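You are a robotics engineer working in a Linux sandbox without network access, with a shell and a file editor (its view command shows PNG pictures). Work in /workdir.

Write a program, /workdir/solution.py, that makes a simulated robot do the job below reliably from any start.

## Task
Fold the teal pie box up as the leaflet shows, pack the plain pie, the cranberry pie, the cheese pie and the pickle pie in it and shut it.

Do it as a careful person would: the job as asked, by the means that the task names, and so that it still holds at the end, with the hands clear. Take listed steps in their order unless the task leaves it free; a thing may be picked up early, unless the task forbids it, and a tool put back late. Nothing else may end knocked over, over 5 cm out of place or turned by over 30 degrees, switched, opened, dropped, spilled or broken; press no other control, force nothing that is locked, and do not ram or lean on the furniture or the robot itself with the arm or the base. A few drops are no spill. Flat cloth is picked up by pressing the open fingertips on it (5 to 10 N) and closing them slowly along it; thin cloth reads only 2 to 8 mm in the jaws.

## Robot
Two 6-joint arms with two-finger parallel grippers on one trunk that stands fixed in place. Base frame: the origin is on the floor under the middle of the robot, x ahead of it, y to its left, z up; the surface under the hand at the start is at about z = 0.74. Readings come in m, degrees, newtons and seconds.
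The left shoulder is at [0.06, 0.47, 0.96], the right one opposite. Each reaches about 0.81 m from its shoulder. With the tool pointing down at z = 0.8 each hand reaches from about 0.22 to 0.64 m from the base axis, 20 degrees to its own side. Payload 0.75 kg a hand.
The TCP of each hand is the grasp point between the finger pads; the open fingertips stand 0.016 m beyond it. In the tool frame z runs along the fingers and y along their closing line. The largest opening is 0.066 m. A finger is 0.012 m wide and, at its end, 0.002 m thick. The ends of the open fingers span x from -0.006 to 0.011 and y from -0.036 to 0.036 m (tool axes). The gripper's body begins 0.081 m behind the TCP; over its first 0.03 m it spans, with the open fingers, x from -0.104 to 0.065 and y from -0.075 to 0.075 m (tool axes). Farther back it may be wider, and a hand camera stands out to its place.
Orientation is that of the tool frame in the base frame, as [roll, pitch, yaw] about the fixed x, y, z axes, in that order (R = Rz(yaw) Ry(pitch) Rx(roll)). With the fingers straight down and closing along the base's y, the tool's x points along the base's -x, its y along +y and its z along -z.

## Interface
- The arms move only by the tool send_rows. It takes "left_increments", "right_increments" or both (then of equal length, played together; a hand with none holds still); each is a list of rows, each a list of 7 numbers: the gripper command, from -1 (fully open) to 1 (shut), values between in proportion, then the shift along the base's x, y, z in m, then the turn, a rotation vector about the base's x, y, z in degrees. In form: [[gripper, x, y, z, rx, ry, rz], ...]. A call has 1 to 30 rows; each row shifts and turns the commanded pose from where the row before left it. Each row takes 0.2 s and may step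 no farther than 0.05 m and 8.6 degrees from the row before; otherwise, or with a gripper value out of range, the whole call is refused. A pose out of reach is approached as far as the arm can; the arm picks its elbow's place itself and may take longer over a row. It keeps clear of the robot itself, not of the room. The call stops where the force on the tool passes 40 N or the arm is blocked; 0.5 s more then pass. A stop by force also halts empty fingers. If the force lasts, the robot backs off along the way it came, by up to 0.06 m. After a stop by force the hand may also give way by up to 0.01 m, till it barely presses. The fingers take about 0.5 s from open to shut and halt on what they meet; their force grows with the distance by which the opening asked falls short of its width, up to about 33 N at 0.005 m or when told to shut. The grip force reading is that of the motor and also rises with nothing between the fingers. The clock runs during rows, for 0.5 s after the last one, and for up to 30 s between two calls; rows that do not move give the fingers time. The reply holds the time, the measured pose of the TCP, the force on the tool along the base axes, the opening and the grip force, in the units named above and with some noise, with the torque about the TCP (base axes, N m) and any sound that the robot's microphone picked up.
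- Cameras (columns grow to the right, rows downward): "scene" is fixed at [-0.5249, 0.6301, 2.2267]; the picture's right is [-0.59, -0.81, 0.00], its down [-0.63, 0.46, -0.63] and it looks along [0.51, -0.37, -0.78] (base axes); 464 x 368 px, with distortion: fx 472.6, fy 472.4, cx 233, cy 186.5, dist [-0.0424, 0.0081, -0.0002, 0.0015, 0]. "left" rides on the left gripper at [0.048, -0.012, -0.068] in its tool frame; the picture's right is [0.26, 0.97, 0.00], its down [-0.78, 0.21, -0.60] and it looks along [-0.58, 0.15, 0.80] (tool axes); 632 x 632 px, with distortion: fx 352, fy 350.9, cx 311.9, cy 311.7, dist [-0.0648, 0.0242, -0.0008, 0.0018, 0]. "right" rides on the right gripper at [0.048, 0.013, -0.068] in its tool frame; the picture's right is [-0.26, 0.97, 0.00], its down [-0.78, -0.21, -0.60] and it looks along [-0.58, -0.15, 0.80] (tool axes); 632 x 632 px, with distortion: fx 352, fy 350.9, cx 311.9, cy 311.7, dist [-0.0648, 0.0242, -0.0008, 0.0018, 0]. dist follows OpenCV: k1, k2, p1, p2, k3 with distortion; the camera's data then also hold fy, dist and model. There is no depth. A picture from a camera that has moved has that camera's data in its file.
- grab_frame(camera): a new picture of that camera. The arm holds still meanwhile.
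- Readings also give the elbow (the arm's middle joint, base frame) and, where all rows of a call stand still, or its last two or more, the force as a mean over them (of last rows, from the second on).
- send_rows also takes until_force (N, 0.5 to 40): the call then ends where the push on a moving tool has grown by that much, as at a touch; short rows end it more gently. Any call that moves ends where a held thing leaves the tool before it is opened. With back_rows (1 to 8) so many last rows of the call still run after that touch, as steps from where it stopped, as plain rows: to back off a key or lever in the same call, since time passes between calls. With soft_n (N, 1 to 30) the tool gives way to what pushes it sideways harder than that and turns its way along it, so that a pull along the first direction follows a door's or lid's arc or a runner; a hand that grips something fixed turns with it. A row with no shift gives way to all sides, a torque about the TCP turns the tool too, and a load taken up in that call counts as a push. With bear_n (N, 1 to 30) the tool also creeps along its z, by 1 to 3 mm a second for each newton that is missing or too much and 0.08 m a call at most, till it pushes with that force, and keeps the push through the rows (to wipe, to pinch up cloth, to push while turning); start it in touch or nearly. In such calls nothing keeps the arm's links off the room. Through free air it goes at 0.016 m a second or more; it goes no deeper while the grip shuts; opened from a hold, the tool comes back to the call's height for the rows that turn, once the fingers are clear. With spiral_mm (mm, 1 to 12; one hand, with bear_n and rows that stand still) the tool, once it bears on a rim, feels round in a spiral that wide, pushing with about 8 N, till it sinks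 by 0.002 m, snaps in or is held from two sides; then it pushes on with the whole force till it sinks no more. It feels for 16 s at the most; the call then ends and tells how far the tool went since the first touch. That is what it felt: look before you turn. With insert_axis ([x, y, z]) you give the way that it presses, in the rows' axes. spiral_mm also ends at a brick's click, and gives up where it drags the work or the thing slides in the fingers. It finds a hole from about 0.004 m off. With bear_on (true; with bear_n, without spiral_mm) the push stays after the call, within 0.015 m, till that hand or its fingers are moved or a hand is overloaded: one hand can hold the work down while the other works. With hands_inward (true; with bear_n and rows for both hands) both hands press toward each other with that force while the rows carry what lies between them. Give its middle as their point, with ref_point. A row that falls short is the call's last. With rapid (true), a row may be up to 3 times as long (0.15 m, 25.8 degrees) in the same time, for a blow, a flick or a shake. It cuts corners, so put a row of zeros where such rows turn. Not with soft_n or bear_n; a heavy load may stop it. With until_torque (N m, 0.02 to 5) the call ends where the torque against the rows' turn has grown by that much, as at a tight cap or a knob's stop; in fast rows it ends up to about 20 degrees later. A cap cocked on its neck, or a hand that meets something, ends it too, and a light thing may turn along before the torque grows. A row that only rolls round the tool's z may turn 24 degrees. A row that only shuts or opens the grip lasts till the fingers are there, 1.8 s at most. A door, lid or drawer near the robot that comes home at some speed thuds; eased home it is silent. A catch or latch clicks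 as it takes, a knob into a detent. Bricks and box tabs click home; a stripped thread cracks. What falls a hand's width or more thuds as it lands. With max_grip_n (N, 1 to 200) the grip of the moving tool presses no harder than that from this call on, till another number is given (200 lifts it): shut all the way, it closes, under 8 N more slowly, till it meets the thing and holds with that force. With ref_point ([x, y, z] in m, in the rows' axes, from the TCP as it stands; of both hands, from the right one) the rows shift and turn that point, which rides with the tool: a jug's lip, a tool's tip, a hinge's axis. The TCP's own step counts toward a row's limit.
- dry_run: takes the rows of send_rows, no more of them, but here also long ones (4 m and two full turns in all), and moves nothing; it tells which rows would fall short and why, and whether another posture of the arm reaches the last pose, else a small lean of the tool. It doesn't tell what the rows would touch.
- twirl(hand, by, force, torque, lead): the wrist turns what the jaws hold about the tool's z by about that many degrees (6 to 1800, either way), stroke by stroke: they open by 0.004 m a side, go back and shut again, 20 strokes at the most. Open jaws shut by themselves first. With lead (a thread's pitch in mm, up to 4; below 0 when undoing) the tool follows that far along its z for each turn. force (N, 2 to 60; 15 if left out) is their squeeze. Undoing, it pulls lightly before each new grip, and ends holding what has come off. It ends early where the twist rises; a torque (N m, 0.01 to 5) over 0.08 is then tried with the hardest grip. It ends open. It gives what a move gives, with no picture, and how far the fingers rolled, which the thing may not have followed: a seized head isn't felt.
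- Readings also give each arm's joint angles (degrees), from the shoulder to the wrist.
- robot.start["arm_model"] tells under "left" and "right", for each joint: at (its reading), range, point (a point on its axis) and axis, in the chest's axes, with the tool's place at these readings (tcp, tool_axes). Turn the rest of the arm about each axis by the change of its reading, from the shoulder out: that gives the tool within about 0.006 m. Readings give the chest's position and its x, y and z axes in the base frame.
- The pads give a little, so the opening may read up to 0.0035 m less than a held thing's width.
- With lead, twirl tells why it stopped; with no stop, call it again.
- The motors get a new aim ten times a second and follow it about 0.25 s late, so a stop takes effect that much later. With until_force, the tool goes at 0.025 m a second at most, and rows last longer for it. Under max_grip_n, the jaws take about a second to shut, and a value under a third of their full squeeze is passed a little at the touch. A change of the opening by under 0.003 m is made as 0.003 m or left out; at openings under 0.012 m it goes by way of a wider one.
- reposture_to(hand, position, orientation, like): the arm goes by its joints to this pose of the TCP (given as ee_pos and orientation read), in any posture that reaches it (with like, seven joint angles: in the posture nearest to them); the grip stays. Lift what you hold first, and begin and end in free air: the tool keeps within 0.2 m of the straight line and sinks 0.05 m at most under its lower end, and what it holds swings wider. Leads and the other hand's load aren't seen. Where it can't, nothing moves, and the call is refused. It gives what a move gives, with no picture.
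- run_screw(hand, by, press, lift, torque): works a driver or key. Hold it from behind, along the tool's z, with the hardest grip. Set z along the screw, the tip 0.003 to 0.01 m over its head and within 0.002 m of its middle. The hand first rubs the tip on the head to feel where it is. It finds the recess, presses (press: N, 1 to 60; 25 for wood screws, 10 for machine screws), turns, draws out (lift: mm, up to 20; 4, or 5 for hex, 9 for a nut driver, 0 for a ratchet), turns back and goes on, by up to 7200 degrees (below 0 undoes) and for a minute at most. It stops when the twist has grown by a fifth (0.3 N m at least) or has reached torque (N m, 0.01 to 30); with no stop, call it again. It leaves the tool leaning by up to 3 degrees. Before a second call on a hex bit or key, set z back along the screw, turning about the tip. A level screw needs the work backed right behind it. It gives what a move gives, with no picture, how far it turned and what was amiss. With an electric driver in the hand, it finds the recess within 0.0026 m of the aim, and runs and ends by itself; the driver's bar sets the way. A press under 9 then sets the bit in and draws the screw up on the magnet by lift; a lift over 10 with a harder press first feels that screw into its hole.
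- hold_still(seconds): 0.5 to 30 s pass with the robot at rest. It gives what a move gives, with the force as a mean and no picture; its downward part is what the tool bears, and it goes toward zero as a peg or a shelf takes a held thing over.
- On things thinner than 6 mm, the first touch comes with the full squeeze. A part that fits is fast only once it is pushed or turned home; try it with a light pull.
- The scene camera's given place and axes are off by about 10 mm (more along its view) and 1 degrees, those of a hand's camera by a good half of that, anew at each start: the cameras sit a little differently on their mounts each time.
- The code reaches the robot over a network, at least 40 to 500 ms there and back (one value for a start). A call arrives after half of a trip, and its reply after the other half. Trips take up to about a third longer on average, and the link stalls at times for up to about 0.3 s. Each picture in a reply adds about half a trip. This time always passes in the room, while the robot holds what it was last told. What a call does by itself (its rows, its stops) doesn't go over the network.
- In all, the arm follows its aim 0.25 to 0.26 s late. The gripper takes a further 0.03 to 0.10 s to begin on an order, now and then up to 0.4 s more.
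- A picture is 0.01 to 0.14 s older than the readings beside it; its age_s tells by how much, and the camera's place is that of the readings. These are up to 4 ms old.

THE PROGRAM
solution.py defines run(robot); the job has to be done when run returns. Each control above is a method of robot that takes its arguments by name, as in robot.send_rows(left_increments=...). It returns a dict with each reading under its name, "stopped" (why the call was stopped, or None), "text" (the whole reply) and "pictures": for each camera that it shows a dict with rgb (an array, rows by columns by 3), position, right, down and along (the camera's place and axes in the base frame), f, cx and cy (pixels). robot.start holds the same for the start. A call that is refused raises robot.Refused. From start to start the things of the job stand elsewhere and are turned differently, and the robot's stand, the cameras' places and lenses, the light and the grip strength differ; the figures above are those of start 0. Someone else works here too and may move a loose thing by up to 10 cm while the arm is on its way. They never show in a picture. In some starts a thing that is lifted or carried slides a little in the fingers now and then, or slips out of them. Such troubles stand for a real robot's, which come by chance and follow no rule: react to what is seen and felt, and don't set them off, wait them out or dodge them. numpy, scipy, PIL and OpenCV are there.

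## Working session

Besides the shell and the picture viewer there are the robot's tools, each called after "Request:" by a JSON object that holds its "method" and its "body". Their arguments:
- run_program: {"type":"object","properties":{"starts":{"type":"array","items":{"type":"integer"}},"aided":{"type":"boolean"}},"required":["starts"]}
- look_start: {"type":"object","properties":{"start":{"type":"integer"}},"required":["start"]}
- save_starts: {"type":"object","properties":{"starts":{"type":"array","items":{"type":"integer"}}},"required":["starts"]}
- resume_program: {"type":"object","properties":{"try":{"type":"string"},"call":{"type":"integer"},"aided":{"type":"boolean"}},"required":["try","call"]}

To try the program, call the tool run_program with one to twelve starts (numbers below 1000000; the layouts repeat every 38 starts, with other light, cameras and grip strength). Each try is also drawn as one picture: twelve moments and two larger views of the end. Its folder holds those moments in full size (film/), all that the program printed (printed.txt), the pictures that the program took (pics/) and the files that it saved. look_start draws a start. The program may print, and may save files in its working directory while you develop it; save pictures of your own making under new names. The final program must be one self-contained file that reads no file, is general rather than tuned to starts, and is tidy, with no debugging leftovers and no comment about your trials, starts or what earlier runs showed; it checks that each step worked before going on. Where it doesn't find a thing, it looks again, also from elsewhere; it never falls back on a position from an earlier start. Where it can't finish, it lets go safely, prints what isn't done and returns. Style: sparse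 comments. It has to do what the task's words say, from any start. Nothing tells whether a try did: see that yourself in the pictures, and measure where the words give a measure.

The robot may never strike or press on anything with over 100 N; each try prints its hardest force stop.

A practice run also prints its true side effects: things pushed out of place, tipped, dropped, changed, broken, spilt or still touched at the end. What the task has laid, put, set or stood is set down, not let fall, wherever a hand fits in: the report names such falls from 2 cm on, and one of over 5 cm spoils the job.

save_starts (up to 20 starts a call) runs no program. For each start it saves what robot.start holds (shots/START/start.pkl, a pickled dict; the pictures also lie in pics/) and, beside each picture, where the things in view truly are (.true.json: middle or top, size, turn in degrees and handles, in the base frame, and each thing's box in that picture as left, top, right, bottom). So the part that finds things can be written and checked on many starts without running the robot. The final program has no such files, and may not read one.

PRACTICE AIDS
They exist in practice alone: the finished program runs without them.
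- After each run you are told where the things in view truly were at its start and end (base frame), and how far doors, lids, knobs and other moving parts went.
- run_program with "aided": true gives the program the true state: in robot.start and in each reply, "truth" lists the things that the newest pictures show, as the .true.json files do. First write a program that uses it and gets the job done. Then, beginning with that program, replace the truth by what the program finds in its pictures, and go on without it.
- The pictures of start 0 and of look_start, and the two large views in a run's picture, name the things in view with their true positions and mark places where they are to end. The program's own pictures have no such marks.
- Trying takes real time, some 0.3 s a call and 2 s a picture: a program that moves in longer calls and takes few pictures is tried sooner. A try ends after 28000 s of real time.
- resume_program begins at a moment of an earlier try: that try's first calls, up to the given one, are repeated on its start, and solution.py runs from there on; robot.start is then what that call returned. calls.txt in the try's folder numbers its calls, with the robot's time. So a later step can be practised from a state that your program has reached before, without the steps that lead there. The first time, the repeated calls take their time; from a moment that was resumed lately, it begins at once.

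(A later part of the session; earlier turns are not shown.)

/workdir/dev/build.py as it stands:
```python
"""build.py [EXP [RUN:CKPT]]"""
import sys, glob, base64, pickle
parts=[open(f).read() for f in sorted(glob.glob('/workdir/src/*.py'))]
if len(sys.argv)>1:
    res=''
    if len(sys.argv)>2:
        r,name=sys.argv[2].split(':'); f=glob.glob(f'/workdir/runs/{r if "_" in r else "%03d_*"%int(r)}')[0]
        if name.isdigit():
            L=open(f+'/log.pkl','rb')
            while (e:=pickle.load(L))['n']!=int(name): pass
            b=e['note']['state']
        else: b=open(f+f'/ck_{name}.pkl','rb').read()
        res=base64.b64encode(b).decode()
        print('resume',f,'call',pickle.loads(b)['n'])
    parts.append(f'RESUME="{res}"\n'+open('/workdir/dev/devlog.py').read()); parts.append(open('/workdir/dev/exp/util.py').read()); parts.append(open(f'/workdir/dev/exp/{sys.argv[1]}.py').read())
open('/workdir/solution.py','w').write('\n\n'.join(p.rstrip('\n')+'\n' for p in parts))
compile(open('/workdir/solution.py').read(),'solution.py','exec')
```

View /workdir/runs/077_start21/film.png

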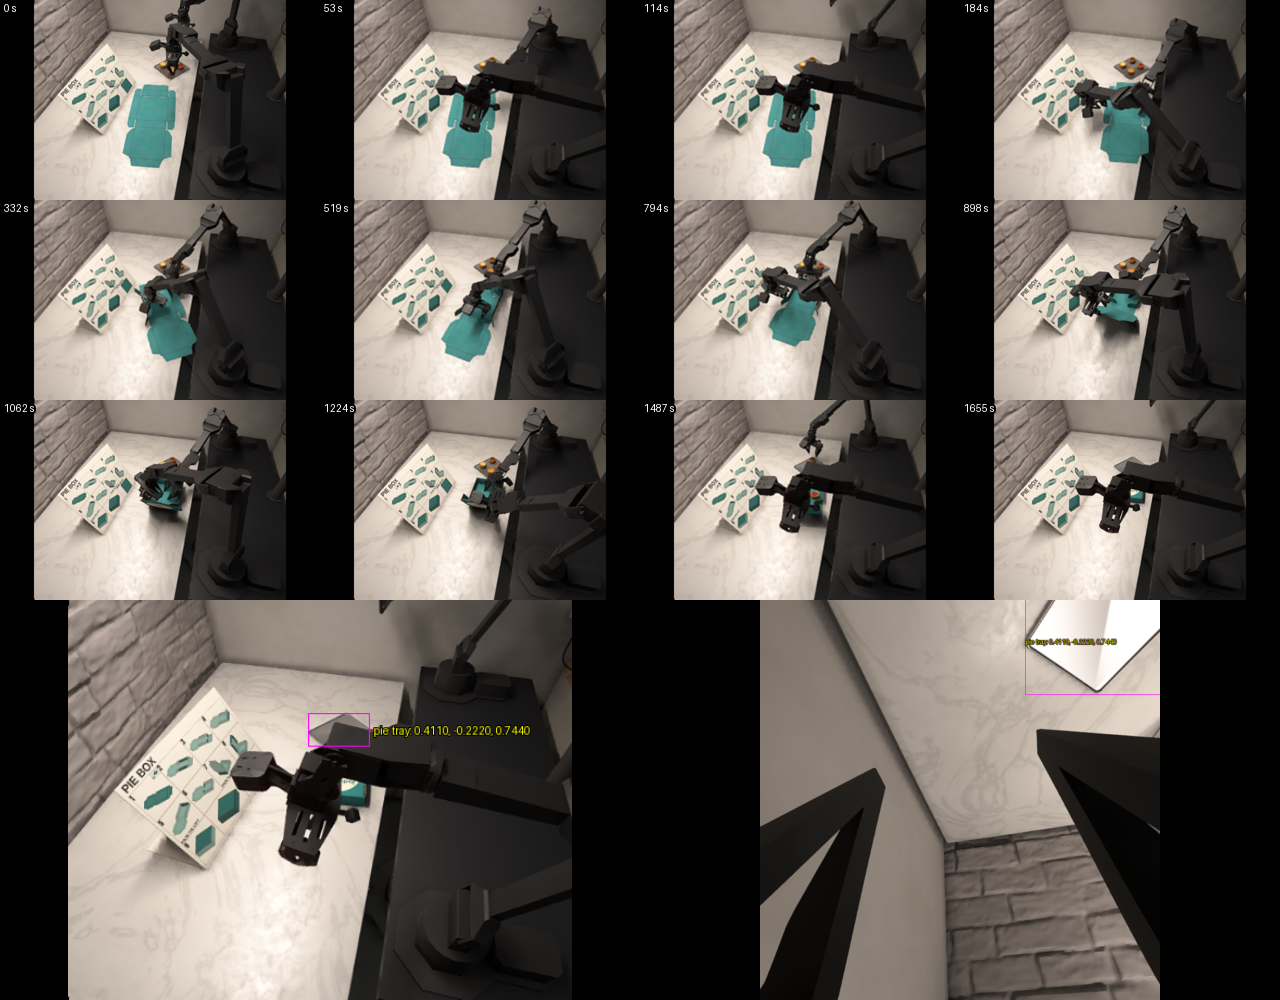

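Request:
{"method": "run_program", "body": {"starts": [75,68]}}

```text
start 75: the program ran to its end; ended at 1685 s after 592 calls; force stops 0; side effects: none; picture: runs/078_start75/film.png
truly, at the start (base frame, m): teal pie box middle [0.455, 0.035, 0.741], turned -4.0 degrees; plain pie middle [0.478, -0.328, 0.76], turned 91.0 degrees; teal pie box inside top [0.456, 0.037, 0.743], turned -4.0 degrees; cranberry pie middle [0.477, -0.24, 0.76], turned 131.0 degrees; cheese pie middle [0.39, -0.33, 0.76], turned 171.0 degrees; pickle pie middle [0.389, -0.242, 0.76], turned -149.0 degrees; teal pie box left side middle [0.346, 0.042, 0.741], turned to 0.0 degrees (shut 90.0, open 0.0); teal pie box left front ear middle [0.339, -0.075, 0.741], turned to -0.0 degrees (shut 90.0, open 0.0); teal pie box front wall middle [0.448, -0.079, 0.741], turned to -0.0 degrees (shut 90.0, open 0.0); pie tray middle [0.433, -0.285, 0.744], turned 91.0 degrees; teal pie box wall top middle [0.446, -0.105, 0.741], turned to 0.0 degrees (shut 90.0, open 0.0); teal pie box left back ear middle [0.354, 0.155, 0.741], turned to 0.0 degrees (shut 90.0, open 0.0); teal pie box inner wall middle [0.445, -0.13, 0.741], turned to 0.0 degrees (shut 90.0, open 0.0); teal pie box back wall middle [0.463, 0.149, 0.741], turned to -0.0 degrees (shut 90.0, open 0.0); teal pie box right side middle [0.564, 0.028, 0.741], turned to 0.0 degrees (shut 90.0, open 0.0); teal pie box right front ear middle [0.557, -0.089, 0.741], turned to -0.0 degrees (shut 90.0, open 0.0)
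truly, at the end (base frame, m): teal pie box inside top [0.341, -0.009, 0.743], turned -1.0 degrees; pie tray middle [0.433, -0.285, 0.744], turned 91.0 degrees
truly, parts that move: teal pie box left side turns from 90 (shut) to 0 (open) degrees: 0 at the start, 0 to 147.7 on the way, 89.4 at the end; teal pie box left front ear turns from 90 (shut) to 0 (open) degrees: -0 at the start, -33.2 to 138.3 on the way, 89.6 at the end; teal pie box front wall turns from 90 (shut) to 0 (open) degrees: -0 at the start, -0 to 92.9 on the way, 89.5 at the end; teal pie box wall top turns from 90 (shut) to 0 (open) degrees: 0 at the start, 0 to 98.3 on the way, 79.6 at the end; teal pie box left back ear turns from 90 (shut) to 0 (open) degrees: 0 at the start, -33.2 to 136.5 on the way, 89.5 at the end; teal pie box inner wall turns from 90 (shut) to 0 (open) degrees: 0 at the start, 0 to 109 on the way, 99.3 at the end; teal pie box back wall turns from 90 (shut) to 0 (open) degrees: -0 at the start, -0.2 to 90.6 on the way, 89.6 at the end; teal pie box right side turns from 90 (shut) to 0 (open) degrees: 0 at the start, 0 to 148.2 on the way, 89.4 at the end
The box is folded, packed and shut.

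start 68: the program ran to its end; ended at 2203 s after 675 calls; force stops 0; side effects: none; picture: runs/078_start68/film.png
truly, at the start (base frame, m): teal pie box middle [0.37, 0.001, 0.741], turned -29.0 degrees; plain pie middle [0.383, -0.295, 0.76], turned -174.0 degrees; teal pie box inside top [0.371, 0.002, 0.743], turned -29.0 degrees; cranberry pie middle [0.296, -0.304, 0.76], turned -134.0 degrees; cheese pie middle [0.393, -0.382, 0.76], turned -94.0 degrees; pickle pie middle [0.305, -0.391, 0.76], turned -54.0 degrees; teal pie box left front ear middle [0.219, -0.049, 0.741], turned to -0.0 degrees (shut 90.0, open 0.0); teal pie box front wall middle [0.315, -0.099, 0.741], turned to -0.0 degrees (shut 90.0, open 0.0); teal pie box left side middle [0.275, 0.054, 0.741], turned to 0.0 degrees (shut 90.0, open 0.0); teal pie box wall top middle [0.303, -0.122, 0.741], turned to 0.0 degrees (shut 90.0, open 0.0); teal pie box inner wall middle [0.291, -0.144, 0.741], turned to 0.0 degrees (shut 90.0, open 0.0); teal pie box right front ear middle [0.41, -0.154, 0.741], turned to -0.0 degrees (shut 90.0, open 0.0); teal pie box right side middle [0.466, -0.052, 0.741], turned to 0.0 degrees (shut 90.0, open 0.0); teal pie box left back ear middle [0.33, 0.153, 0.741], turned to 0.0 degrees (shut 90.0, open 0.0); teal pie box back wall middle [0.425, 0.101, 0.741], turned to -0.0 degrees (shut 90.0, open 0.0); teal pie box right back ear middle [0.521, 0.048, 0.741], turned to 0.0 degrees (shut 90.0, open 0.0)
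truly, at the end (base frame, m): pie tray middle [0.344, -0.343, 0.744], turned -174.0 degrees
truly, parts that move: teal pie box left front ear turns from 90 (shut) to 0 (open) degrees: -0 at the start, -53.2 to 145.6 on the way, 89.6 at the end; teal pie box front wall turns from 90 (shut) to 0 (open) degrees: -0 at the start, -0.9 to 91.4 on the way, 89.5 at the end; teal pie box left side turns from 90 (shut) to 0 (open) degrees: 0 at the start, 0 to 152.8 on the way, 89.4 at the end; teal pie box wall top turns from 90 (shut) to 0 (open) degrees: 0 at the start, 0 to 98.5 on the way, 79.5 at the end; teal pie box inner wall turns from 90 (shut) to 0 (open) degrees: 0 at the start, 0 to 109.8 on the way, 99.4 at the end; teal pie box right front ear turns from 90 (shut) to 0 (open) degrees: -0 at the start, -30.8 to 135.1 on the way, 89.6 at the end; teal pie box right side turns from 90 (shut) to 0 (open) degrees: 0 at the start, 0 to 147.2 on the way, 88.6 at the end; teal pie box left back ear turns from 90 (shut) to 0 (open) degrees: 0 at the start, -53.2 to 131.6 on the way, 89.5 at the end
The box is folded, packed and shut.
```

```bash
cd /workdir && ls runs/078_start75/pics | tail -6; ls runs/078_start68/pics | tail -6; python3 - <<'E'
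from PIL import Image
import glob
ims=[]
for s in (75,68):
    f=sorted(glob.glob(f'/workdir/runs/078_start{s}/pics/*.png'),key=lambda p:int(p.split('/')[-1].split('_')[0]))
    ims+= [Image.open(x).resize((420,420)) for x in f[-3:]]
W=Image.new('RGB',(1260,840))
for i,im in enumerate(ims): W.paste(im,(420*(i%3),420*(i//3)))
W.save('/tmp/end78.png')
E
```

```text
641_right.json
641_right.png
643_right.json
643_right.png
645_right.json
645_right.png
726_right.json
726_right.png
728_right.json
728_right.png
730_right.json
730_right.png
```

View /tmp/end78.png

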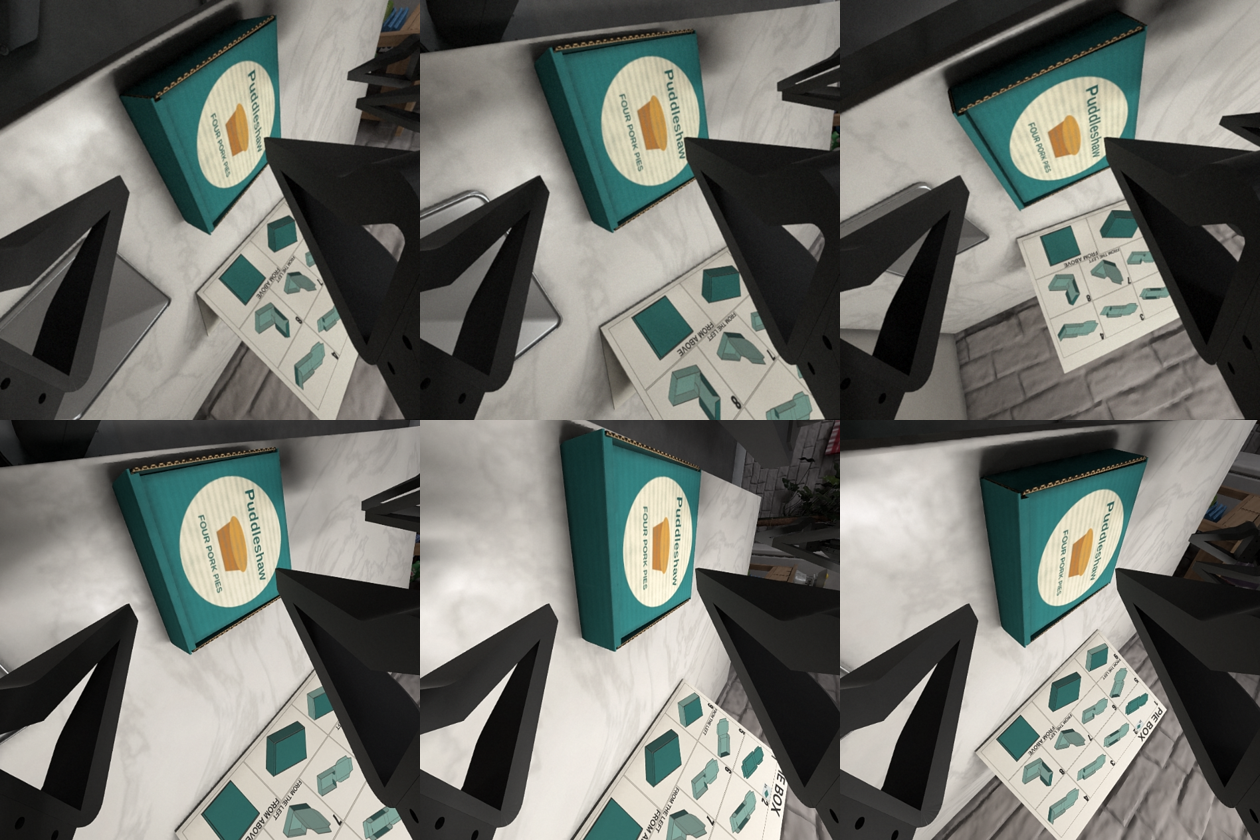

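```bash
cd /workdir && cp solution.py /tmp/solution_clean_078.py && python3 dev/build.py full && cat dev/exp/full.py
```

```text
def run(robot): job(robot)
```

Request:
{"method": "run_program", "body": {"starts": [55,60,45,62,46,43,39,113,38,40,41,42], "aided": true}}

```text
start 55: the program ran to its end; ended at 1928 s after 586 calls; force stops 0; side effects: bx tray was pushed out of place; picture: runs/079_start55/film.png
truly, at the start (base frame, m): teal pie box middle [0.479, 0.143, 0.741], turned 9.0 degrees; plain pie middle [0.433, -0.188, 0.76], turned 137.0 degrees; teal pie box inside top [0.478, 0.144, 0.743], turned 9.0 degrees; cranberry pie middle [0.369, -0.127, 0.76], turned 177.0 degrees; cheese pie middle [0.372, -0.252, 0.76], turned -143.0 degrees; pickle pie middle [0.308, -0.191, 0.76], turned -103.0 degrees; teal pie box left side middle [0.371, 0.126, 0.741], turned to 0.0 degrees (shut 90.0, open 0.0); teal pie box left front ear middle [0.389, 0.011, 0.741], turned to -0.0 degrees (shut 90.0, open 0.0); teal pie box left back ear middle [0.353, 0.238, 0.741], turned to 0.0 degrees (shut 90.0, open 0.0); teal pie box front wall middle [0.496, 0.03, 0.741], turned to -0.0 degrees (shut 90.0, open 0.0); teal pie box wall top middle [0.5, 0.004, 0.741], turned to 0.0 degrees (shut 90.0, open 0.0); teal pie box inner wall middle [0.504, -0.021, 0.741], turned to 0.0 degrees (shut 90.0, open 0.0); teal pie box back wall middle [0.461, 0.256, 0.741], turned to -0.0 degrees (shut 90.0, open 0.0); teal pie box right side middle [0.586, 0.16, 0.741], turned to 0.0 degrees (shut 90.0, open 0.0); pie tray middle [0.37, -0.19, 0.744], turned 137.0 degrees; teal pie box right front ear middle [0.604, 0.044, 0.741], turned to -0.0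 degrees (shut 90.0, open 0.0)
truly, at the end (base frame, m): pie tray middle [0.421, -0.219, 0.744], turned 109.0 degrees
truly, parts that move: teal pie box left side turns from 90 (shut) to 0 (open) degrees: 0 at the start, 0 to 147 on the way, 89.5 at the end; teal pie box left front ear turns from 90 (shut) to 0 (open) degrees: -0 at the start, -29.8 to 141 on the way, 89.6 at the end; teal pie box left back ear turns from 90 (shut) to 0 (open) degrees: 0 at the start, -29.7 to 139.6 on the way, 89.5 at the end; teal pie box front wall turns from 90 (shut) to 0 (open) degrees: -0 at the start, -0.1 to 91.2 on the way, 89.5 at the end; teal pie box wall top turns from 90 (shut) to 0 (open) degrees: 0 at the start, 0 to 98.1 on the way, 79.6 at the end; teal pie box inner wall turns from 90 (shut) to 0 (open) degrees: 0 at the start, 0 to 109.3 on the way, 99.3 at the end; teal pie box back wall turns from 90 (shut) to 0 (open) degrees: -0 at the start, -0.2 to 90.6 on the way, 88.8 at the end; teal pie box right side turns from 90 (shut) to 0 (open) degrees: 0 at the start, 0 to 157.6 on the way, 89.5 at the end

start 60: the program ran to its end; ended at 2292 s after 765 calls; force stops 4, the hardest at 45 N; side effects: bx tray was pushed out of place; picture: runs/079_start60/film.png
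truly, at the start (base frame, m): teal pie box middle [0.369, 0.179, 0.741], turned 159.0 degrees; plain pie middle [0.257, -0.305, 0.76], turned -51.0 degrees; teal pie box inside top [0.368, 0.178, 0.743], turned 159.0 degrees; cranberry pie middle [0.312, -0.373, 0.76], turned -11.0 degrees; cheese pie middle [0.326, -0.25, 0.76], turned 29.0 degrees; pickle pie middle [0.381, -0.318, 0.76], turned 69.0 degrees; teal pie box lid middle [0.287, -0.029, 0.741], turned to 0.0 degrees (shut 90.0, open 0.0); teal pie box back wall middle [0.327, 0.073, 0.741], turned to -0.0 degrees (shut 90.0, open 0.0); teal pie box right lid wing middle [0.193, 0.005, 0.741], turned to 0.0 degrees (shut 90.0, open 0.0); teal pie box left lid wing middle [0.378, -0.068, 0.741], turned to 0.0 degrees (shut 90.0, open 0.0); teal pie box lid flap middle [0.249, -0.126, 0.741], turned to 0.0 degrees (shut 90.0, open 0.0); teal pie box right back ear middle [0.226, 0.113, 0.741], turned to 0.0 degrees (shut 90.0, open 0.0); teal pie box left back ear middle [0.428, 0.034, 0.741], turned to 0.0 degrees (shut 90.0, open 0.0); teal pie box right side middle [0.267, 0.219, 0.741], turned to 0.0 degrees (shut 90.0, open 0.0); teal pie box left side middle [0.47, 0.139, 0.741], turned to 0.0 degrees (shut 90.0, open 0.0); pie tray middle [0.319, -0.312, 0.744], turned -51.0 degrees
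truly, at the end (base frame, m): pie tray middle [0.46, -0.461, 0.744], turned -89.0 degrees
truly, parts that move: teal pie box lid turns from 90 (shut) to 0 (open) degrees: 0 at the start, -0.1 to 92.6 on the way, 92.6 at the end; teal pie box back wall turns from 90 (shut) to 0 (open) degrees: -0 at the start, -0.2 to 90.6 on the way, 89.6 at the end; teal pie box right lid wing turns from 90 (shut) to 0 (open) degrees: 0 at the start, 0 to 160.8 on the way, 95.7 at the end; teal pie box left lid wing turns from 90 (shut) to 0 (open) degrees: 0 at the start, 0 to 162.5 on the way, 96.4 at the end; teal pie box lid flap turns from 90 (shut) to 0 (open) degrees: 0 at the start, -13.9 to 120.1 on the way, 87.6 at the end; teal pie box right back ear turns from 90 (shut) to 0 (open) degrees: 0 at the start, -53.7 to 141.8 on the way, 90.1 at the end; teal pie box left back ear turns from 90 (shut) to 0 (open) degrees: 0 at the start, -32.2 to 136.8 on the way, 89.5 at the end; teal pie box right side turns from 90 (shut) to 0 (open) degrees: 0 at the start, 0 to 153 on the way, 89.8 at the end

start 45: the program ran to its end; ended at 1731 s after 534 calls; force stops 0; side effects: none; picture: runs/079_start45/film.png
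truly, at the start (base frame, m): teal pie box middle [0.349, 0.091, 0.741], turned -20.0 degrees; plain pie middle [0.41, -0.274, 0.76], turned 152.0 degrees; teal pie box inside top [0.35, 0.093, 0.743], turned -20.0 degrees; cranberry pie middle [0.332, -0.233, 0.76], turned -168.0 degrees; cheese pie middle [0.369, -0.352, 0.76], turned -128.0 degrees; pickle pie middle [0.291, -0.311, 0.76], turned -88.0 degrees; pie tray middle [0.35, -0.292, 0.744], turned 152.0 degrees; teal pie box front wall middle [0.311, -0.017, 0.741], turned to -0.0 degrees (shut 90.0, open 0.0); teal pie box wall top middle [0.302, -0.041, 0.741], turned to 0.0 degrees (shut 90.0, open 0.0); teal pie box inner wall middle [0.294, -0.065, 0.741], turned to 0.0 degrees (shut 90.0, open 0.0); teal pie box left front ear middle [0.207, 0.017, 0.741], turned to -0.0 degrees (shut 90.0, open 0.0); teal pie box left side middle [0.246, 0.128, 0.741], turned to 0.0 degrees (shut 90.0, open 0.0); teal pie box right front ear middle [0.413, -0.055, 0.741], turned to -0.0 degrees (shut 90.0, open 0.0); teal pie box right side middle [0.452, 0.055, 0.741], turned to 0.0 degrees (shut 90.0, open 0.0); teal pie box back wall middle [0.387, 0.199, 0.741], turned to -0.0 degrees (shut 90.0, open 0.0); teal pie box left back ear middle [0.284, 0.235, 0.741], turned to 0.0 degrees (shut 90.0, open 0.0)
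truly, at the end (base frame, m): pie tray middle [0.35, -0.292, 0.744], turned 152.0 degrees
truly, parts that move: teal pie box front wall turns from 90 (shut) to 0 (open) degrees: -0 at the start, -0 to 92.2 on the way, 89.5 at the end; teal pie box wall top turns from 90 (shut) to 0 (open) degrees: 0 at the start, 0 to 98.6 on the way, 79.6 at the end; teal pie box inner wall turns from 90 (shut) to 0 (open) degrees: 0 at the start, 0 to 109.5 on the way, 99.4 at the end; teal pie box left front ear turns from 90 (shut) to 0 (open) degrees: -0 at the start, -68.6 to 136.2 on the way, 89.6 at the end; teal pie box left side turns from 90 (shut) to 0 (open) degrees: 0 at the start, 0 to 157.5 on the way, 89.8 at the end; teal pie box right front ear turns from 90 (shut) to 0 (open) degrees: -0 at the start, -34.2 to 132.4 on the way, 89.6 at the end; teal pie box right side turns from 90 (shut) to 0 (open) degrees: 0 at the start, 0 to 148 on the way, 89.5 at the end; teal pie box back wall turns from 90 (shut) to 0 (open) degrees: -0 at the start, -0.1 to 90.6 on the way, 88.3 at the end

start 62: the program ran to its end; ended at 1909 s after 609 calls; force stops 0; side effects: none; picture: runs/079_start62/film.png
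truly, at the start (base frame, m): teal pie box middle [0.322, 0.184, 0.741], turned -7.0 degrees; plain pie middle [0.42, -0.18, 0.76], turned 100.0 degrees; teal pie box inside top [0.323, 0.185, 0.743], turned -7.0 degrees; cranberry pie middle [0.405, -0.093, 0.76], turned 140.0 degrees; cheese pie middle [0.333, -0.195, 0.76], turned 180.0 degrees; pickle pie middle [0.318, -0.108, 0.76], turned -140.0 degrees; teal pie box front wall middle [0.309, 0.07, 0.741], turned to -0.0 degrees (shut 90.0, open 0.0); teal pie box wall top middle [0.306, 0.044, 0.741], turned to -0.0 degrees (shut 90.0, open 0.0); teal pie box right front ear middle [0.417, 0.055, 0.741], turned to -0.0 degrees (shut 90.0, open 0.0); teal pie box inner wall middle [0.303, 0.019, 0.741], turned to 0.0 degrees (shut 90.0, open 0.0); teal pie box right side middle [0.431, 0.17, 0.741], turned to 0.0 degrees (shut 90.0, open 0.0); teal pie box left front ear middle [0.2, 0.081, 0.741], turned to -0.0 degrees (shut 90.0, open 0.0); teal pie box left side middle [0.214, 0.197, 0.741], turned to 0.0 degrees (shut 90.0, open 0.0); pie tray middle [0.369, -0.144, 0.744], turned 100.0 degrees; teal pie box back wall middle [0.336, 0.297, 0.741], turned to -0.0 degrees (shut 90.0, open 0.0); teal pie box right back ear middle [0.444, 0.283, 0.741], turned to 0.0 degrees (shut 90.0, open 0.0)
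truly, at the end (base frame, m): teal pie box middle [0.315, 0.049, 0.741], turned 9.0 degrees
truly, parts that move: teal pie box front wall turns from 90 (shut) to 0 (open) degrees: -0 at the start, -4.2 to 91 on the way, 89.5 at the end; teal pie box wall top turns from 90 (shut) to 0 (open) degrees: -0 at the start, -0 to 98.4 on the way, 79.6 at the end; teal pie box right front ear turns from 90 (shut) to 0 (open) degrees: -0 at the start, -70.3 to 133.5 on the way, 89.6 at the end; teal pie box inner wall turns from 90 (shut) to 0 (open) degrees: 0 at the start, 0 to 110 on the way, 99.3 at the end; teal pie box right side turns from 90 (shut) to 0 (open) degrees: 0 at the start, 0 to 158.1 on the way, 89.6 at the end; teal pie box left front ear turns from 90 (shut) to 0 (open) degrees: -0 at the start, -42.7 to 139.7 on the way, 89.7 at the end; teal pie box left side turns from 90 (shut) to 0 (open) degrees: 0 at the start, 0 to 151.8 on the way, 89.6 at the end; teal pie box back wall turns from 90 (shut) to 0 (open) degrees: -0 at the start, -0.5 to 90.6 on the way, 87.5 at the end

start 46: the program ran to its end; ended at 2038 s after 689 calls; force stops 0; side effects: none; picture: runs/079_start46/film.png
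truly, at the start (base frame, m): teal pie box middle [0.273, 0.069, 0.741], turned 31.0 degrees; plain pie middle [0.372, -0.303, 0.76], turned 171.0 degrees; teal pie box inside top [0.273, 0.07, 0.743], turned 31.0 degrees; cranberry pie middle [0.285, -0.288, 0.76], turned -149.0 degrees; cheese pie middle [0.357, -0.39, 0.76], turned -109.0 degrees; pickle pie middle [0.27, -0.375, 0.76], turned -69.0 degrees; teal pie box front wall middle [0.332, -0.029, 0.741], turned to -0.0 degrees (shut 90.0, open 0.0); teal pie box wall top middle [0.346, -0.051, 0.741], turned to -0.0 degrees (shut 90.0, open 0.0); teal pie box left front ear middle [0.24, -0.088, 0.741], turned to 0.0 degrees (shut 90.0, open 0.0); teal pie box inner wall middle [0.359, -0.073, 0.741], turned to -0.0 degrees (shut 90.0, open 0.0); teal pie box left side middle [0.18, 0.012, 0.741], turned to 0.0 degrees (shut 90.0, open 0.0); teal pie box right front ear middle [0.427, 0.025, 0.741], turned to -0.0 degrees (shut 90.0, open 0.0); pie tray middle [0.321, -0.339, 0.744], turned 171.0 degrees; teal pie box right side middle [0.367, 0.125, 0.741], turned to -0.0 degrees (shut 90.0, open 0.0); teal pie box back wall middle [0.214, 0.166, 0.741], turned to -0.0 degrees (shut 90.0, open 0.0); teal pie box right back ear middle [0.308, 0.222, 0.741], turned to 0.0 degrees (shut 90.0, open 0.0)
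truly, at the end (base frame, m): teal pie box middle [0.34, -0.005, 0.741], turned 0.0 degrees; teal pie box inside top [0.34, -0.003, 0.743], turned 0.0 degrees; pie tray middle [0.321, -0.339, 0.744], turned 171.0 degrees
truly, parts that move: teal pie box front wall turns from 90 (shut) to 0 (open) degrees: -0 at the start, -1.2 to 91 on the way, 89.5 at the end; teal pie box wall top turns from 90 (shut) to 0 (open) degrees: -0 at the start, -0 to 98.7 on the way, 79.7 at the end; teal pie box left front ear turns from 90 (shut) to 0 (open) degrees: 0 at the start, -72.7 to 138.9 on the way, 89.6 at the end; teal pie box inner wall turns from 90 (shut) to 0 (open) degrees: -0 at the start, -0 to 109.7 on the way, 99.3 at the end; teal pie box left side turns from 90 (shut) to 0 (open) degrees: 0 at the start, 0 to 158.8 on the way, 89.7 at the end; teal pie box right front ear turns from 90 (shut) to 0 (open) degrees: -0 at the start, -46 to 135.1 on the way, 89.6 at the end; teal pie box right side turns from 90 (shut) to 0 (open) degrees: -0 at the start, -0 to 150.9 on the way, 89.4 at the end; teal pie box back wall turns from 90 (shut) to 0 (open) degrees: -0 at the start, -0.3 to 90.6 on the way, 89.1 at the end

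start 43: the program ran to its end; ended at 1890 s after 615 calls; force stops 0; side effects: none; picture: runs/079_start43/film.png
truly, at the start (base frame, m): teal pie box middle [0.388, 0.124, 0.741], turned -15.0 degrees; plain pie middle [0.447, -0.349, 0.76], turned 65.0 degrees; teal pie box inside top [0.388, 0.126, 0.743], turned -15.0 degrees; cranberry pie middle [0.484, -0.27, 0.76], turned 105.0 degrees; cheese pie middle [0.367, -0.312, 0.76], turned 145.0 degrees; pickle pie middle [0.405, -0.232, 0.76], turned -175.0 degrees; teal pie box front wall middle [0.359, 0.014, 0.741], turned to -0.0 degrees (shut 90.0, open 0.0); teal pie box wall top middle [0.353, -0.011, 0.741], turned to 0.0 degrees (shut 90.0, open 0.0); teal pie box left side middle [0.282, 0.152, 0.741], turned to 0.0 degrees (shut 90.0, open 0.0); teal pie box left front ear middle [0.253, 0.039, 0.741], turned to -0.0 degrees (shut 90.0, open 0.0); teal pie box inner wall middle [0.346, -0.036, 0.741], turned to 0.0 degrees (shut 90.0, open 0.0); teal pie box right side middle [0.494, 0.097, 0.741], turned to 0.0 degrees (shut 90.0, open 0.0); teal pie box right front ear middle [0.464, -0.016, 0.741], turned to -0.0 degrees (shut 90.0, open 0.0); teal pie box back wall middle [0.417, 0.235, 0.741], turned to -0.0 degrees (shut 90.0, open 0.0); pie tray middle [0.426, -0.291, 0.744], turned 65.0 degrees; teal pie box left back ear middle [0.311, 0.262, 0.741], turned to 0.0 degrees (shut 90.0, open 0.0)
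truly, at the end (base frame, m): teal pie box inside top [0.348, -0.008, 0.743], turned -1.0 degrees; pie tray middle [0.426, -0.291, 0.744], turned 65.0 degrees
truly, parts that move: teal pie box front wall turns from 90 (shut) to 0 (open) degrees: -0 at the start, -0 to 92.6 on the way, 89.5 at the end; teal pie box wall top turns from 90 (shut) to 0 (open) degrees: 0 at the start, 0 to 97.7 on the way, 79.5 at the end; teal pie box left side turns from 90 (shut) to 0 (open) degrees: 0 at the start, 0 to 149.8 on the way, 89.4 at the end; teal pie box left front ear turns from 90 (shut) to 0 (open) degrees: -0 at the start, -41.8 to 141.7 on the way, 89.6 at the end; teal pie box inner wall turns from 90 (shut) to 0 (open) degrees: 0 at the start, 0 to 109.8 on the way, 99.5 at the end; teal pie box right side turns from 90 (shut) to 0 (open) degrees: 0 at the start, 0 to 149.9 on the way, 89.4 at the end; teal pie box right front ear turns from 90 (shut) to 0 (open) degrees: -0 at the start, -42.3 to 131.2 on the way, 89.6 at the end; teal pie box back wall turns from 90 (shut) to 0 (open) degrees: -0 at the start, -0.2 to 90.6 on the way, 89.7 at the end

start 39: the program ran to its end; ended at 1712 s after 589 calls; force stops 1, the hardest at 40 N; side effects: none; picture: runs/079_start39/film.png
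truly, at the start (base frame, m): teal pie box middle [0.443, 0.139, 0.741], turned 9.0 degrees; plain pie middle [0.387, -0.168, 0.76], turned -111.0 degrees; teal pie box inside top [0.443, 0.14, 0.743], turned 9.0 degrees; cranberry pie middle [0.355, -0.25, 0.76], turned -71.0 degrees; cheese pie middle [0.469, -0.2, 0.76], turned -31.0 degrees; pickle pie middle [0.437, -0.282, 0.76], turned 9.0 degrees; teal pie box left side middle [0.335, 0.122, 0.741], turned to 0.0 degrees (shut 90.0, open 0.0); teal pie box left front ear middle [0.353, 0.007, 0.741], turned to -0.0 degrees (shut 90.0, open 0.0); pie tray middle [0.412, -0.225, 0.744], turned -111.0 degrees; teal pie box front wall middle [0.46, 0.026, 0.741], turned to -0.0 degrees (shut 90.0, open 0.0); teal pie box wall top middle [0.464, 0.0, 0.741], turned to -0.0 degrees (shut 90.0, open 0.0); teal pie box inner wall middle [0.468, -0.025, 0.741], turned to 0.0 degrees (shut 90.0, open 0.0); teal pie box left back ear middle [0.318, 0.234, 0.741], turned to 0.0 degrees (shut 90.0, open 0.0); teal pie box back wall middle [0.425, 0.252, 0.741], turned to -0.0 degrees (shut 90.0, open 0.0); teal pie box right side middle [0.551, 0.155, 0.741], turned to 0.0 degrees (shut 90.0, open 0.0); teal pie box right front ear middle [0.568, 0.04, 0.741], turned to -0.0 degrees (shut 90.0, open 0.0)
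truly, at the end (base frame, m): teal pie box inside top [0.383, -0.017, 0.743], turned -10.0 degrees; pie tray middle [0.412, -0.23, 0.744], turned -110.0 degrees
truly, parts that move: teal pie box left side turns from 90 (shut) to 0 (open) degrees: 0 at the start, 0 to 148 on the way, 89.4 at the end; teal pie box left front ear turns from 90 (shut) to 0 (open) degrees: -0 at the start, -34.4 to 140.6 on the way, 89.6 at the end; teal pie box front wall turns from 90 (shut) to 0 (open) degrees: -0 at the start, -0 to 91.9 on the way, 89.5 at the end; teal pie box wall top turns from 90 (shut) to 0 (open) degrees: -0 at the start, -0 to 98 on the way, 79.4 at the end; teal pie box inner wall turns from 90 (shut) to 0 (open) degrees: 0 at the start, 0 to 110 on the way, 99.5 at the end; teal pie box left back ear turns from 90 (shut) to 0 (open) degrees: 0 at the start, -34.3 to 136.5 on the way, 89.5 at the end; teal pie box back wall turns from 90 (shut) to 0 (open) degrees: -0 at the start, -0.3 to 90.6 on the way, 89.8 at the end; teal pie box right side turns from 90 (shut) to 0 (open) degrees: 0 at the start, 0 to 151.1 on the way, 89.4 at the end

start 113: the program ran to its end; ended at 466 s after 153 calls; force stops 0; side effects: none; picture: runs/079_start113/film.png
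truly, at the start (base frame, m): teal pie box middle [0.455, 0.035, 0.741], turned -4.0 degrees; plain pie middle [0.478, -0.328, 0.76], turned 91.0 degrees; teal pie box inside top [0.456, 0.037, 0.743], turned -4.0 degrees; cranberry pie middle [0.477, -0.24, 0.76], turned 131.0 degrees; cheese pie middle [0.39, -0.33, 0.76], turned 171.0 degrees; pickle pie middle [0.389, -0.242, 0.76], turned -149.0 degrees; pie tray middle [0.433, -0.285, 0.744], turned 91.0 degrees; teal pie box left side middle [0.346, 0.042, 0.741], turned to 0.0 degrees (shut 90.0, open 0.0); teal pie box left front ear middle [0.339, -0.075, 0.741], turned to -0.0 degrees (shut 90.0, open 0.0); teal pie box left back ear middle [0.354, 0.155, 0.741], turned to 0.0 degrees (shut 90.0, open 0.0); teal pie box inner wall middle [0.445, -0.13, 0.741], turned to 0.0 degrees (shut 90.0, open 0.0); teal pie box wall top middle [0.446, -0.105, 0.741], turned to 0.0 degrees (shut 90.0, open 0.0); teal pie box front wall middle [0.448, -0.079, 0.741], turned to -0.0 degrees (shut 90.0, open 0.0); teal pie box back wall middle [0.463, 0.149, 0.741], turned to -0.0 degrees (shut 90.0, open 0.0); teal pie box left lid wing middle [0.371, 0.267, 0.741], turned to 0.0 degrees (shut 90.0, open 0.0); teal pie box right front ear middle [0.557, -0.089, 0.741], turned to -0.0 degrees (shut 90.0, open 0.0)
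truly, at the end (base frame, m): teal pie box middle [0.457, 0.085, 0.742], turned 23.0 degrees; plain pie middle [0.478, -0.328, 0.76], turned 91.0 degrees; teal pie box inside top [0.456, 0.087, 0.743], turned 23.0 degrees; pickle pie middle [0.389, -0.242, 0.76], turned -149.0 degrees; teal pie box left side middle [0.356, 0.043, 0.742], turned to 0.0 degrees (shut 90.0, open 0.0); teal pie box left back ear middle [0.312, 0.148, 0.742], turned to 0.1 degrees (shut 90.0, open 0.0); teal pie box right side middle [0.543, 0.122, 0.763], turned to 70.2 degrees (shut 90.0, open 0.0); teal pie box left front ear middle [0.402, -0.065, 0.742], turned to 0.2 degrees (shut 90.0, open 0.0); teal pie box right back ear middle [0.504, 0.228, 0.761], turned to -13.2 degrees (shut 90.0, open 0.0); pie box leaflet middle [0.719, 0.029, 0.873], turned -103.0 degrees; teal pie box right front ear middle [0.594, 0.017, 0.761], turned to -12.0 degrees (shut 90.0, open 0.0); teal pie box back wall middle [0.412, 0.191, 0.742], turned to -0.0 degrees (shut 90.0, open 0.0); teal pie box left lid wing middle [0.277, 0.255, 0.742], turned to 0.0 degrees (shut 90.0, open 0.0); teal pie box right lid wing middle [0.46, 0.332, 0.742], turned to 0.0 degrees (shut 90.0, open 0.0); teal pie box inner wall middle [0.521, -0.067, 0.742], turned to -0.0 degrees (shut 90.0, open 0.0); teal pie box lid middle [0.37, 0.291, 0.741], turned to 0.0 degrees (shut 90.0, open 0.0)
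truly, parts that move: teal pie box left side turns from 90 (shut) to 0 (open) degrees: 0 at the start, 0 to 0.3 on the way, 0 at the end; teal pie box left front ear turns from 90 (shut) to 0 (open) degrees: -0 at the start, -0 to 0.2 on the way, 0.2 at the end; teal pie box left back ear turns from 90 (shut) to 0 (open) degrees: 0 at the start, 0 to 0.1 on the way, 0.1 at the end; teal pie box inner wall turns from 90 (shut) to 0 (open) degrees: 0 at the start, 0 to 0 on the way, -0 at the end; teal pie box wall top turns from 90 (shut) to 0 (open) degrees: 0 at the start, 0 to 0 on the way, -0 at the end; teal pie box front wall turns from 90 (shut) to 0 (open) degrees: -0 at the start, -0 to 0.2 on the way, -0 at the end; teal pie box back wall turns from 90 (shut) to 0 (open) degrees: -0 at the start, -0.1 to -0 on the way, -0 at the end; teal pie box left lid wing turns from 90 (shut) to 0 (open) degrees: 0 at the start, 0 to 0 on the way, 0 at the end

start 38: the program ran to its end; ended at 1897 s after 605 calls; force stops 1, the hardest at 40 N; side effects: none; picture: runs/079_start38/film.png
truly, at the start (base frame, m): teal pie box middle [0.44, 0.121, 0.741], turned 34.0 degrees; plain pie middle [0.435, -0.241, 0.76], turned 179.0 degrees; teal pie box inside top [0.439, 0.122, 0.743], turned 34.0 degrees; cranberry pie middle [0.347, -0.239, 0.76], turned -141.0 degrees; cheese pie middle [0.433, -0.329, 0.76], turned -101.0 degrees; pickle pie middle [0.345, -0.327, 0.76], turned -61.0 degrees; teal pie box left side middle [0.349, 0.06, 0.741], turned to 0.0 degrees (shut 90.0, open 0.0); teal pie box left front ear middle [0.414, -0.037, 0.741], turned to -0.0 degrees (shut 90.0, open 0.0); teal pie box left back ear middle [0.286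, 0.154, 0.741], turned to 0.0 degrees (shut 90.0, open 0.0); pie tray middle [0.39, -0.284, 0.744], turned 179.0 degrees; teal pie box front wall middle [0.503, 0.026, 0.741], turned to -0.0 degrees (shut 90.0, open 0.0); teal pie box back wall middle [0.376, 0.216, 0.741], turned to -0.0 degrees (shut 90.0, open 0.0); teal pie box wall top middle [0.518, 0.004, 0.741], turned to -0.0 degrees (shut 90.0, open 0.0); teal pie box inner wall middle [0.532, -0.017, 0.741], turned to 0.0 degrees (shut 90.0, open 0.0); teal pie box right side middle [0.53, 0.181, 0.741], turned to 0.0 degrees (shut 90.0, open 0.0); teal pie box left lid wing middle [0.231, 0.253, 0.741], turned to 0.0 degrees (shut 90.0, open 0.0)
truly, at the end (base frame, m): pie tray middle [0.39, -0.284, 0.744], turned 179.0 degrees
truly, parts that move: teal pie box left side turns from 90 (shut) to 0 (open) degrees: 0 at the start, 0 to 151.6 on the way, 89.4 at the end; teal pie box left front ear turns from 90 (shut) to 0 (open) degrees: -0 at the start, -48.8 to 137 on the way, 89.6 at the end; teal pie box left back ear turns from 90 (shut) to 0 (open) degrees: 0 at the start, -48.8 to 137.9 on the way, 89.5 at the end; teal pie box front wall turns from 90 (shut) to 0 (open) degrees: -0 at the start, -1.2 to 91.7 on the way, 89.5 at the end; teal pie box back wall turns from 90 (shut) to 0 (open) degrees: -0 at the start, -0.1 to 90.6 on the way, 89.7 at the end; teal pie box wall top turns from 90 (shut) to 0 (open) degrees: -0 at the start, -0 to 98.1 on the way, 79.4 at the end; teal pie box inner wall turns from 90 (shut) to 0 (open) degrees: 0 at the start, 0 to 110.4 on the way, 99.5 at the end; teal pie box right side turns from 90 (shut) to 0 (open) degrees: 0 at the start, 0 to 150.9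 on the way, 89.4 at the end

start 40: the program ran to its end; ended at 1867 s after 579 calls; force stops 0; side effects: none; picture: runs/079_start40/film.png
truly, at the start (base frame, m): teal pie box middle [0.469, 0.039, 0.741], turned 8.0 degrees; plain pie middle [0.446, -0.243, 0.76], turned 157.0 degrees; teal pie box inside top [0.469, 0.041, 0.743], turned 8.0 degrees; cranberry pie middle [0.365, -0.209, 0.76], turned -163.0 degrees; cheese pie middle [0.411, -0.324, 0.76], turned -123.0 degrees; pickle pie middle [0.33, -0.29, 0.76], turned -83.0 degrees; pie tray middle [0.388, -0.266, 0.744], turned 157.0 degrees; teal pie box left side middle [0.361, 0.023, 0.741], turned to 0.0 degrees (shut 90.0, open 0.0); teal pie box left front ear middle [0.378, -0.092, 0.741], turned to -0.0 degrees (shut 90.0, open 0.0); teal pie box left back ear middle [0.345, 0.136, 0.741], turned to 0.0 degrees (shut 90.0, open 0.0); teal pie box front wall middle [0.486, -0.074, 0.741], turned to -0.0 degrees (shut 90.0, open 0.0); teal pie box inner wall middle [0.493, -0.125, 0.741], turned to 0.0 degrees (shut 90.0, open 0.0); teal pie box wall top middle [0.49, -0.099, 0.741], turned to 0.0 degrees (shut 90.0, open 0.0); teal pie box back wall middle [0.452, 0.152, 0.741], turned to -0.0 degrees (shut 90.0, open 0.0); teal pie box right side middle [0.577, 0.055, 0.741], turned to 0.0 degrees (shut 90.0, open 0.0); teal pie box left lid wing middle [0.338, 0.249, 0.741], turned to 0.0 degrees (shut 90.0, open 0.0)
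truly, at the end (base frame, m): teal pie box inside top [0.343, -0.009, 0.743], turned 0.0 degrees; pie tray middle [0.388, -0.266, 0.744], turned 157.0 degrees
truly, parts that move: teal pie box left side turns from 90 (shut) to 0 (open) degrees: 0 at the start, 0 to 149.6 on the way, 89.4 at the end; teal pie box left front ear turns from 90 (shut) to 0 (open) degrees: -0 at the start, -41.4 to 140 on the way, 89.6 at the end; teal pie box left back ear turns from 90 (shut) to 0 (open) degrees: 0 at the start, -41.3 to 138 on the way, 89.5 at the end; teal pie box front wall turns from 90 (shut) to 0 (open) degrees: -0 at the start, -4.1 to 91.6 on the way, 89.5 at the end; teal pie box inner wall turns from 90 (shut) to 0 (open) degrees: 0 at the start, 0 to 103.3 on the way, 99.2 at the end; teal pie box wall top turns from 90 (shut) to 0 (open) degrees: 0 at the start, 0 to 98 on the way, 79.8 at the end; teal pie box back wall turns from 90 (shut) to 0 (open) degrees: -0 at the start, -0.5 to 90.6 on the way, 89.7 at the end; teal pie box right side turns from 90 (shut) to 0 (open) degrees: 0 at the start, 0 to 152 on the way, 89.4 at the end

start 41: the program ran to its end; ended at 1812 s after 631 calls; force stops 1, the hardest at 40 N; side effects: none; picture: runs/079_start41/film.png
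truly, at the start (base frame, m): teal pie box middle [0.469, 0.091, 0.741], turned -16.0 degrees; plain pie middle [0.408, -0.348, 0.76], turned -48.0 degrees; teal pie box inside top [0.469, 0.092, 0.743], turned -16.0 degrees; cranberry pie middle [0.466, -0.414, 0.76], turned -8.0 degrees; cheese pie middle [0.474, -0.289, 0.76], turned 32.0 degrees; pickle pie middle [0.532, -0.355, 0.76], turned 72.0 degrees; teal pie box left front ear middle [0.332, 0.008, 0.741], turned to -0.0 degrees (shut 90.0, open 0.0); teal pie box front wall middle [0.437, -0.019, 0.741], turned to -0.0 degrees (shut 90.0, open 0.0); teal pie box wall top middle [0.43, -0.044, 0.741], turned to 0.0 degrees (shut 90.0, open 0.0); teal pie box inner wall middle [0.424, -0.069, 0.741], turned to 0.0 degrees (shut 90.0, open 0.0); teal pie box left side middle [0.363, 0.12, 0.741], turned to 0.0 degrees (shut 90.0, open 0.0); teal pie box right front ear middle [0.542, -0.051, 0.741], turned to -0.0 degrees (shut 90.0, open 0.0); teal pie box left back ear middle [0.395, 0.23, 0.741], turned to 0.0 degrees (shut 90.0, open 0.0); pie tray middle [0.47, -0.351, 0.744], turned -48.0 degrees; teal pie box right side middle [0.574, 0.061, 0.741], turned to 0.0 degrees (shut 90.0, open 0.0); teal pie box back wall middle [0.5, 0.201, 0.741], turned to -0.0 degrees (shut 90.0, open 0.0)
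truly, at the end (base frame, m): pie tray middle [0.47, -0.352, 0.744], turned -48.0 degrees
truly, parts that move: teal pie box left front ear turns from 90 (shut) to 0 (open) degrees: -0 at the start, -65.1 to 134.6 on the way, 89.6 at the end; teal pie box front wall turns from 90 (shut) to 0 (open) degrees: -0 at the start, -1.2 to 91 on the way, 89.5 at the end; teal pie box wall top turns from 90 (shut) to 0 (open) degrees: 0 at the start, 0 to 98.5 on the way, 79.6 at the end; teal pie box inner wall turns from 90 (shut) to 0 (open) degrees: 0 at the start, 0 to 109 on the way, 99.3 at the end; teal pie box left side turns from 90 (shut) to 0 (open) degrees: 0 at the start, 0 to 156.4 on the way, 89.6 at the end; teal pie box right front ear turns from 90 (shut) to 0 (open) degrees: -0 at the start, -54.3 to 133.5 on the way, 89.6 at the end; teal pie box left back ear turns from 90 (shut) to 0 (open) degrees: 0 at the start, -65 to 136.4 on the way, 89.4 at the end; teal pie box right side turns from 90 (shut) to 0 (open) degrees: 0 at the start, 0 to 153.2 on the way, 89.6 at the end

start 42: the program ran to its end; ended at 1729 s after 590 calls; force stops 0; side effects: none; picture: runs/079_start42/film.png
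truly, at the start (base frame, m): teal pie box middle [0.39, 0.18, 0.741], turned -23.0 degrees; plain pie middle [0.435, -0.146, 0.76], turned -125.0 degrees; teal pie box inside top [0.391, 0.181, 0.743], turned -23.0 degrees; cranberry pie middle [0.385, -0.218, 0.76], turned -85.0 degrees; cheese pie middle [0.507, -0.197, 0.76], turned -45.0 degrees; pickle pie middle [0.457, -0.269, 0.76], turned -5.0 degrees; teal pie box front wall middle [0.345, 0.075, 0.741], turned to -0.0 degrees (shut 90.0, open 0.0); teal pie box wall top middle [0.335, 0.051, 0.741], turned to 0.0 degrees (shut 90.0, open 0.0); teal pie box inner wall middle [0.325, 0.027, 0.741], turned to 0.0 degrees (shut 90.0, open 0.0); teal pie box left front ear middle [0.244, 0.115, 0.741], turned to -0.0 degrees (shut 90.0, open 0.0); teal pie box right front ear middle [0.445, 0.029, 0.741], turned to -0.0 degrees (shut 90.0, open 0.0); teal pie box left side middle [0.29, 0.222, 0.741], turned to 0.0 degrees (shut 90.0, open 0.0); teal pie box right side middle [0.491, 0.137, 0.741], turned to 0.0 degrees (shut 90.0, open 0.0); pie tray middle [0.446, -0.207, 0.744], turned -125.0 degrees; teal pie box back wall middle [0.435, 0.285, 0.741], turned to -0.0 degrees (shut 90.0, open 0.0); teal pie box left back ear middle [0.335, 0.327, 0.741], turned to 0.0 degrees (shut 90.0, open 0.0)
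truly, at the end (base frame, m): teal pie box inside top [0.314, 0.017, 0.743], turned 0.0 degrees
truly, parts that move: teal pie box front wall turns from 90 (shut) to 0 (open) degrees: -0 at the start, -0.4 to 91.2 on the way, 89.5 at the end; teal pie box wall top turns from 90 (shut) to 0 (open) degrees: 0 at the start, 0 to 98.6 on the way, 79.6 at the end; teal pie box inner wall turns from 90 (shut) to 0 (open) degrees: 0 at the start, 0 to 109 on the way, 99.4 at the end; teal pie box left front ear turns from 90 (shut) to 0 (open) degrees: -0 at the start, -48.2 to 143.3 on the way, 89.6 at the end; teal pie box right front ear turns from 90 (shut) to 0 (open) degrees: -0 at the start, -58.9 to 133 on the way, 89.6 at the end; teal pie box left side turns from 90 (shut) to 0 (open) degrees: 0 at the start, 0 to 151.4 on the way, 89.5 at the end; teal pie box right side turns from 90 (shut) to 0 (open) degrees: 0 at the start, 0 to 154.6 on the way, 89.5 at the end; teal pie box back wall turns from 90 (shut) to 0 (open) degrees: -0 at the start, -0.2 to 90.6 on the way, 87.6 at the end
```

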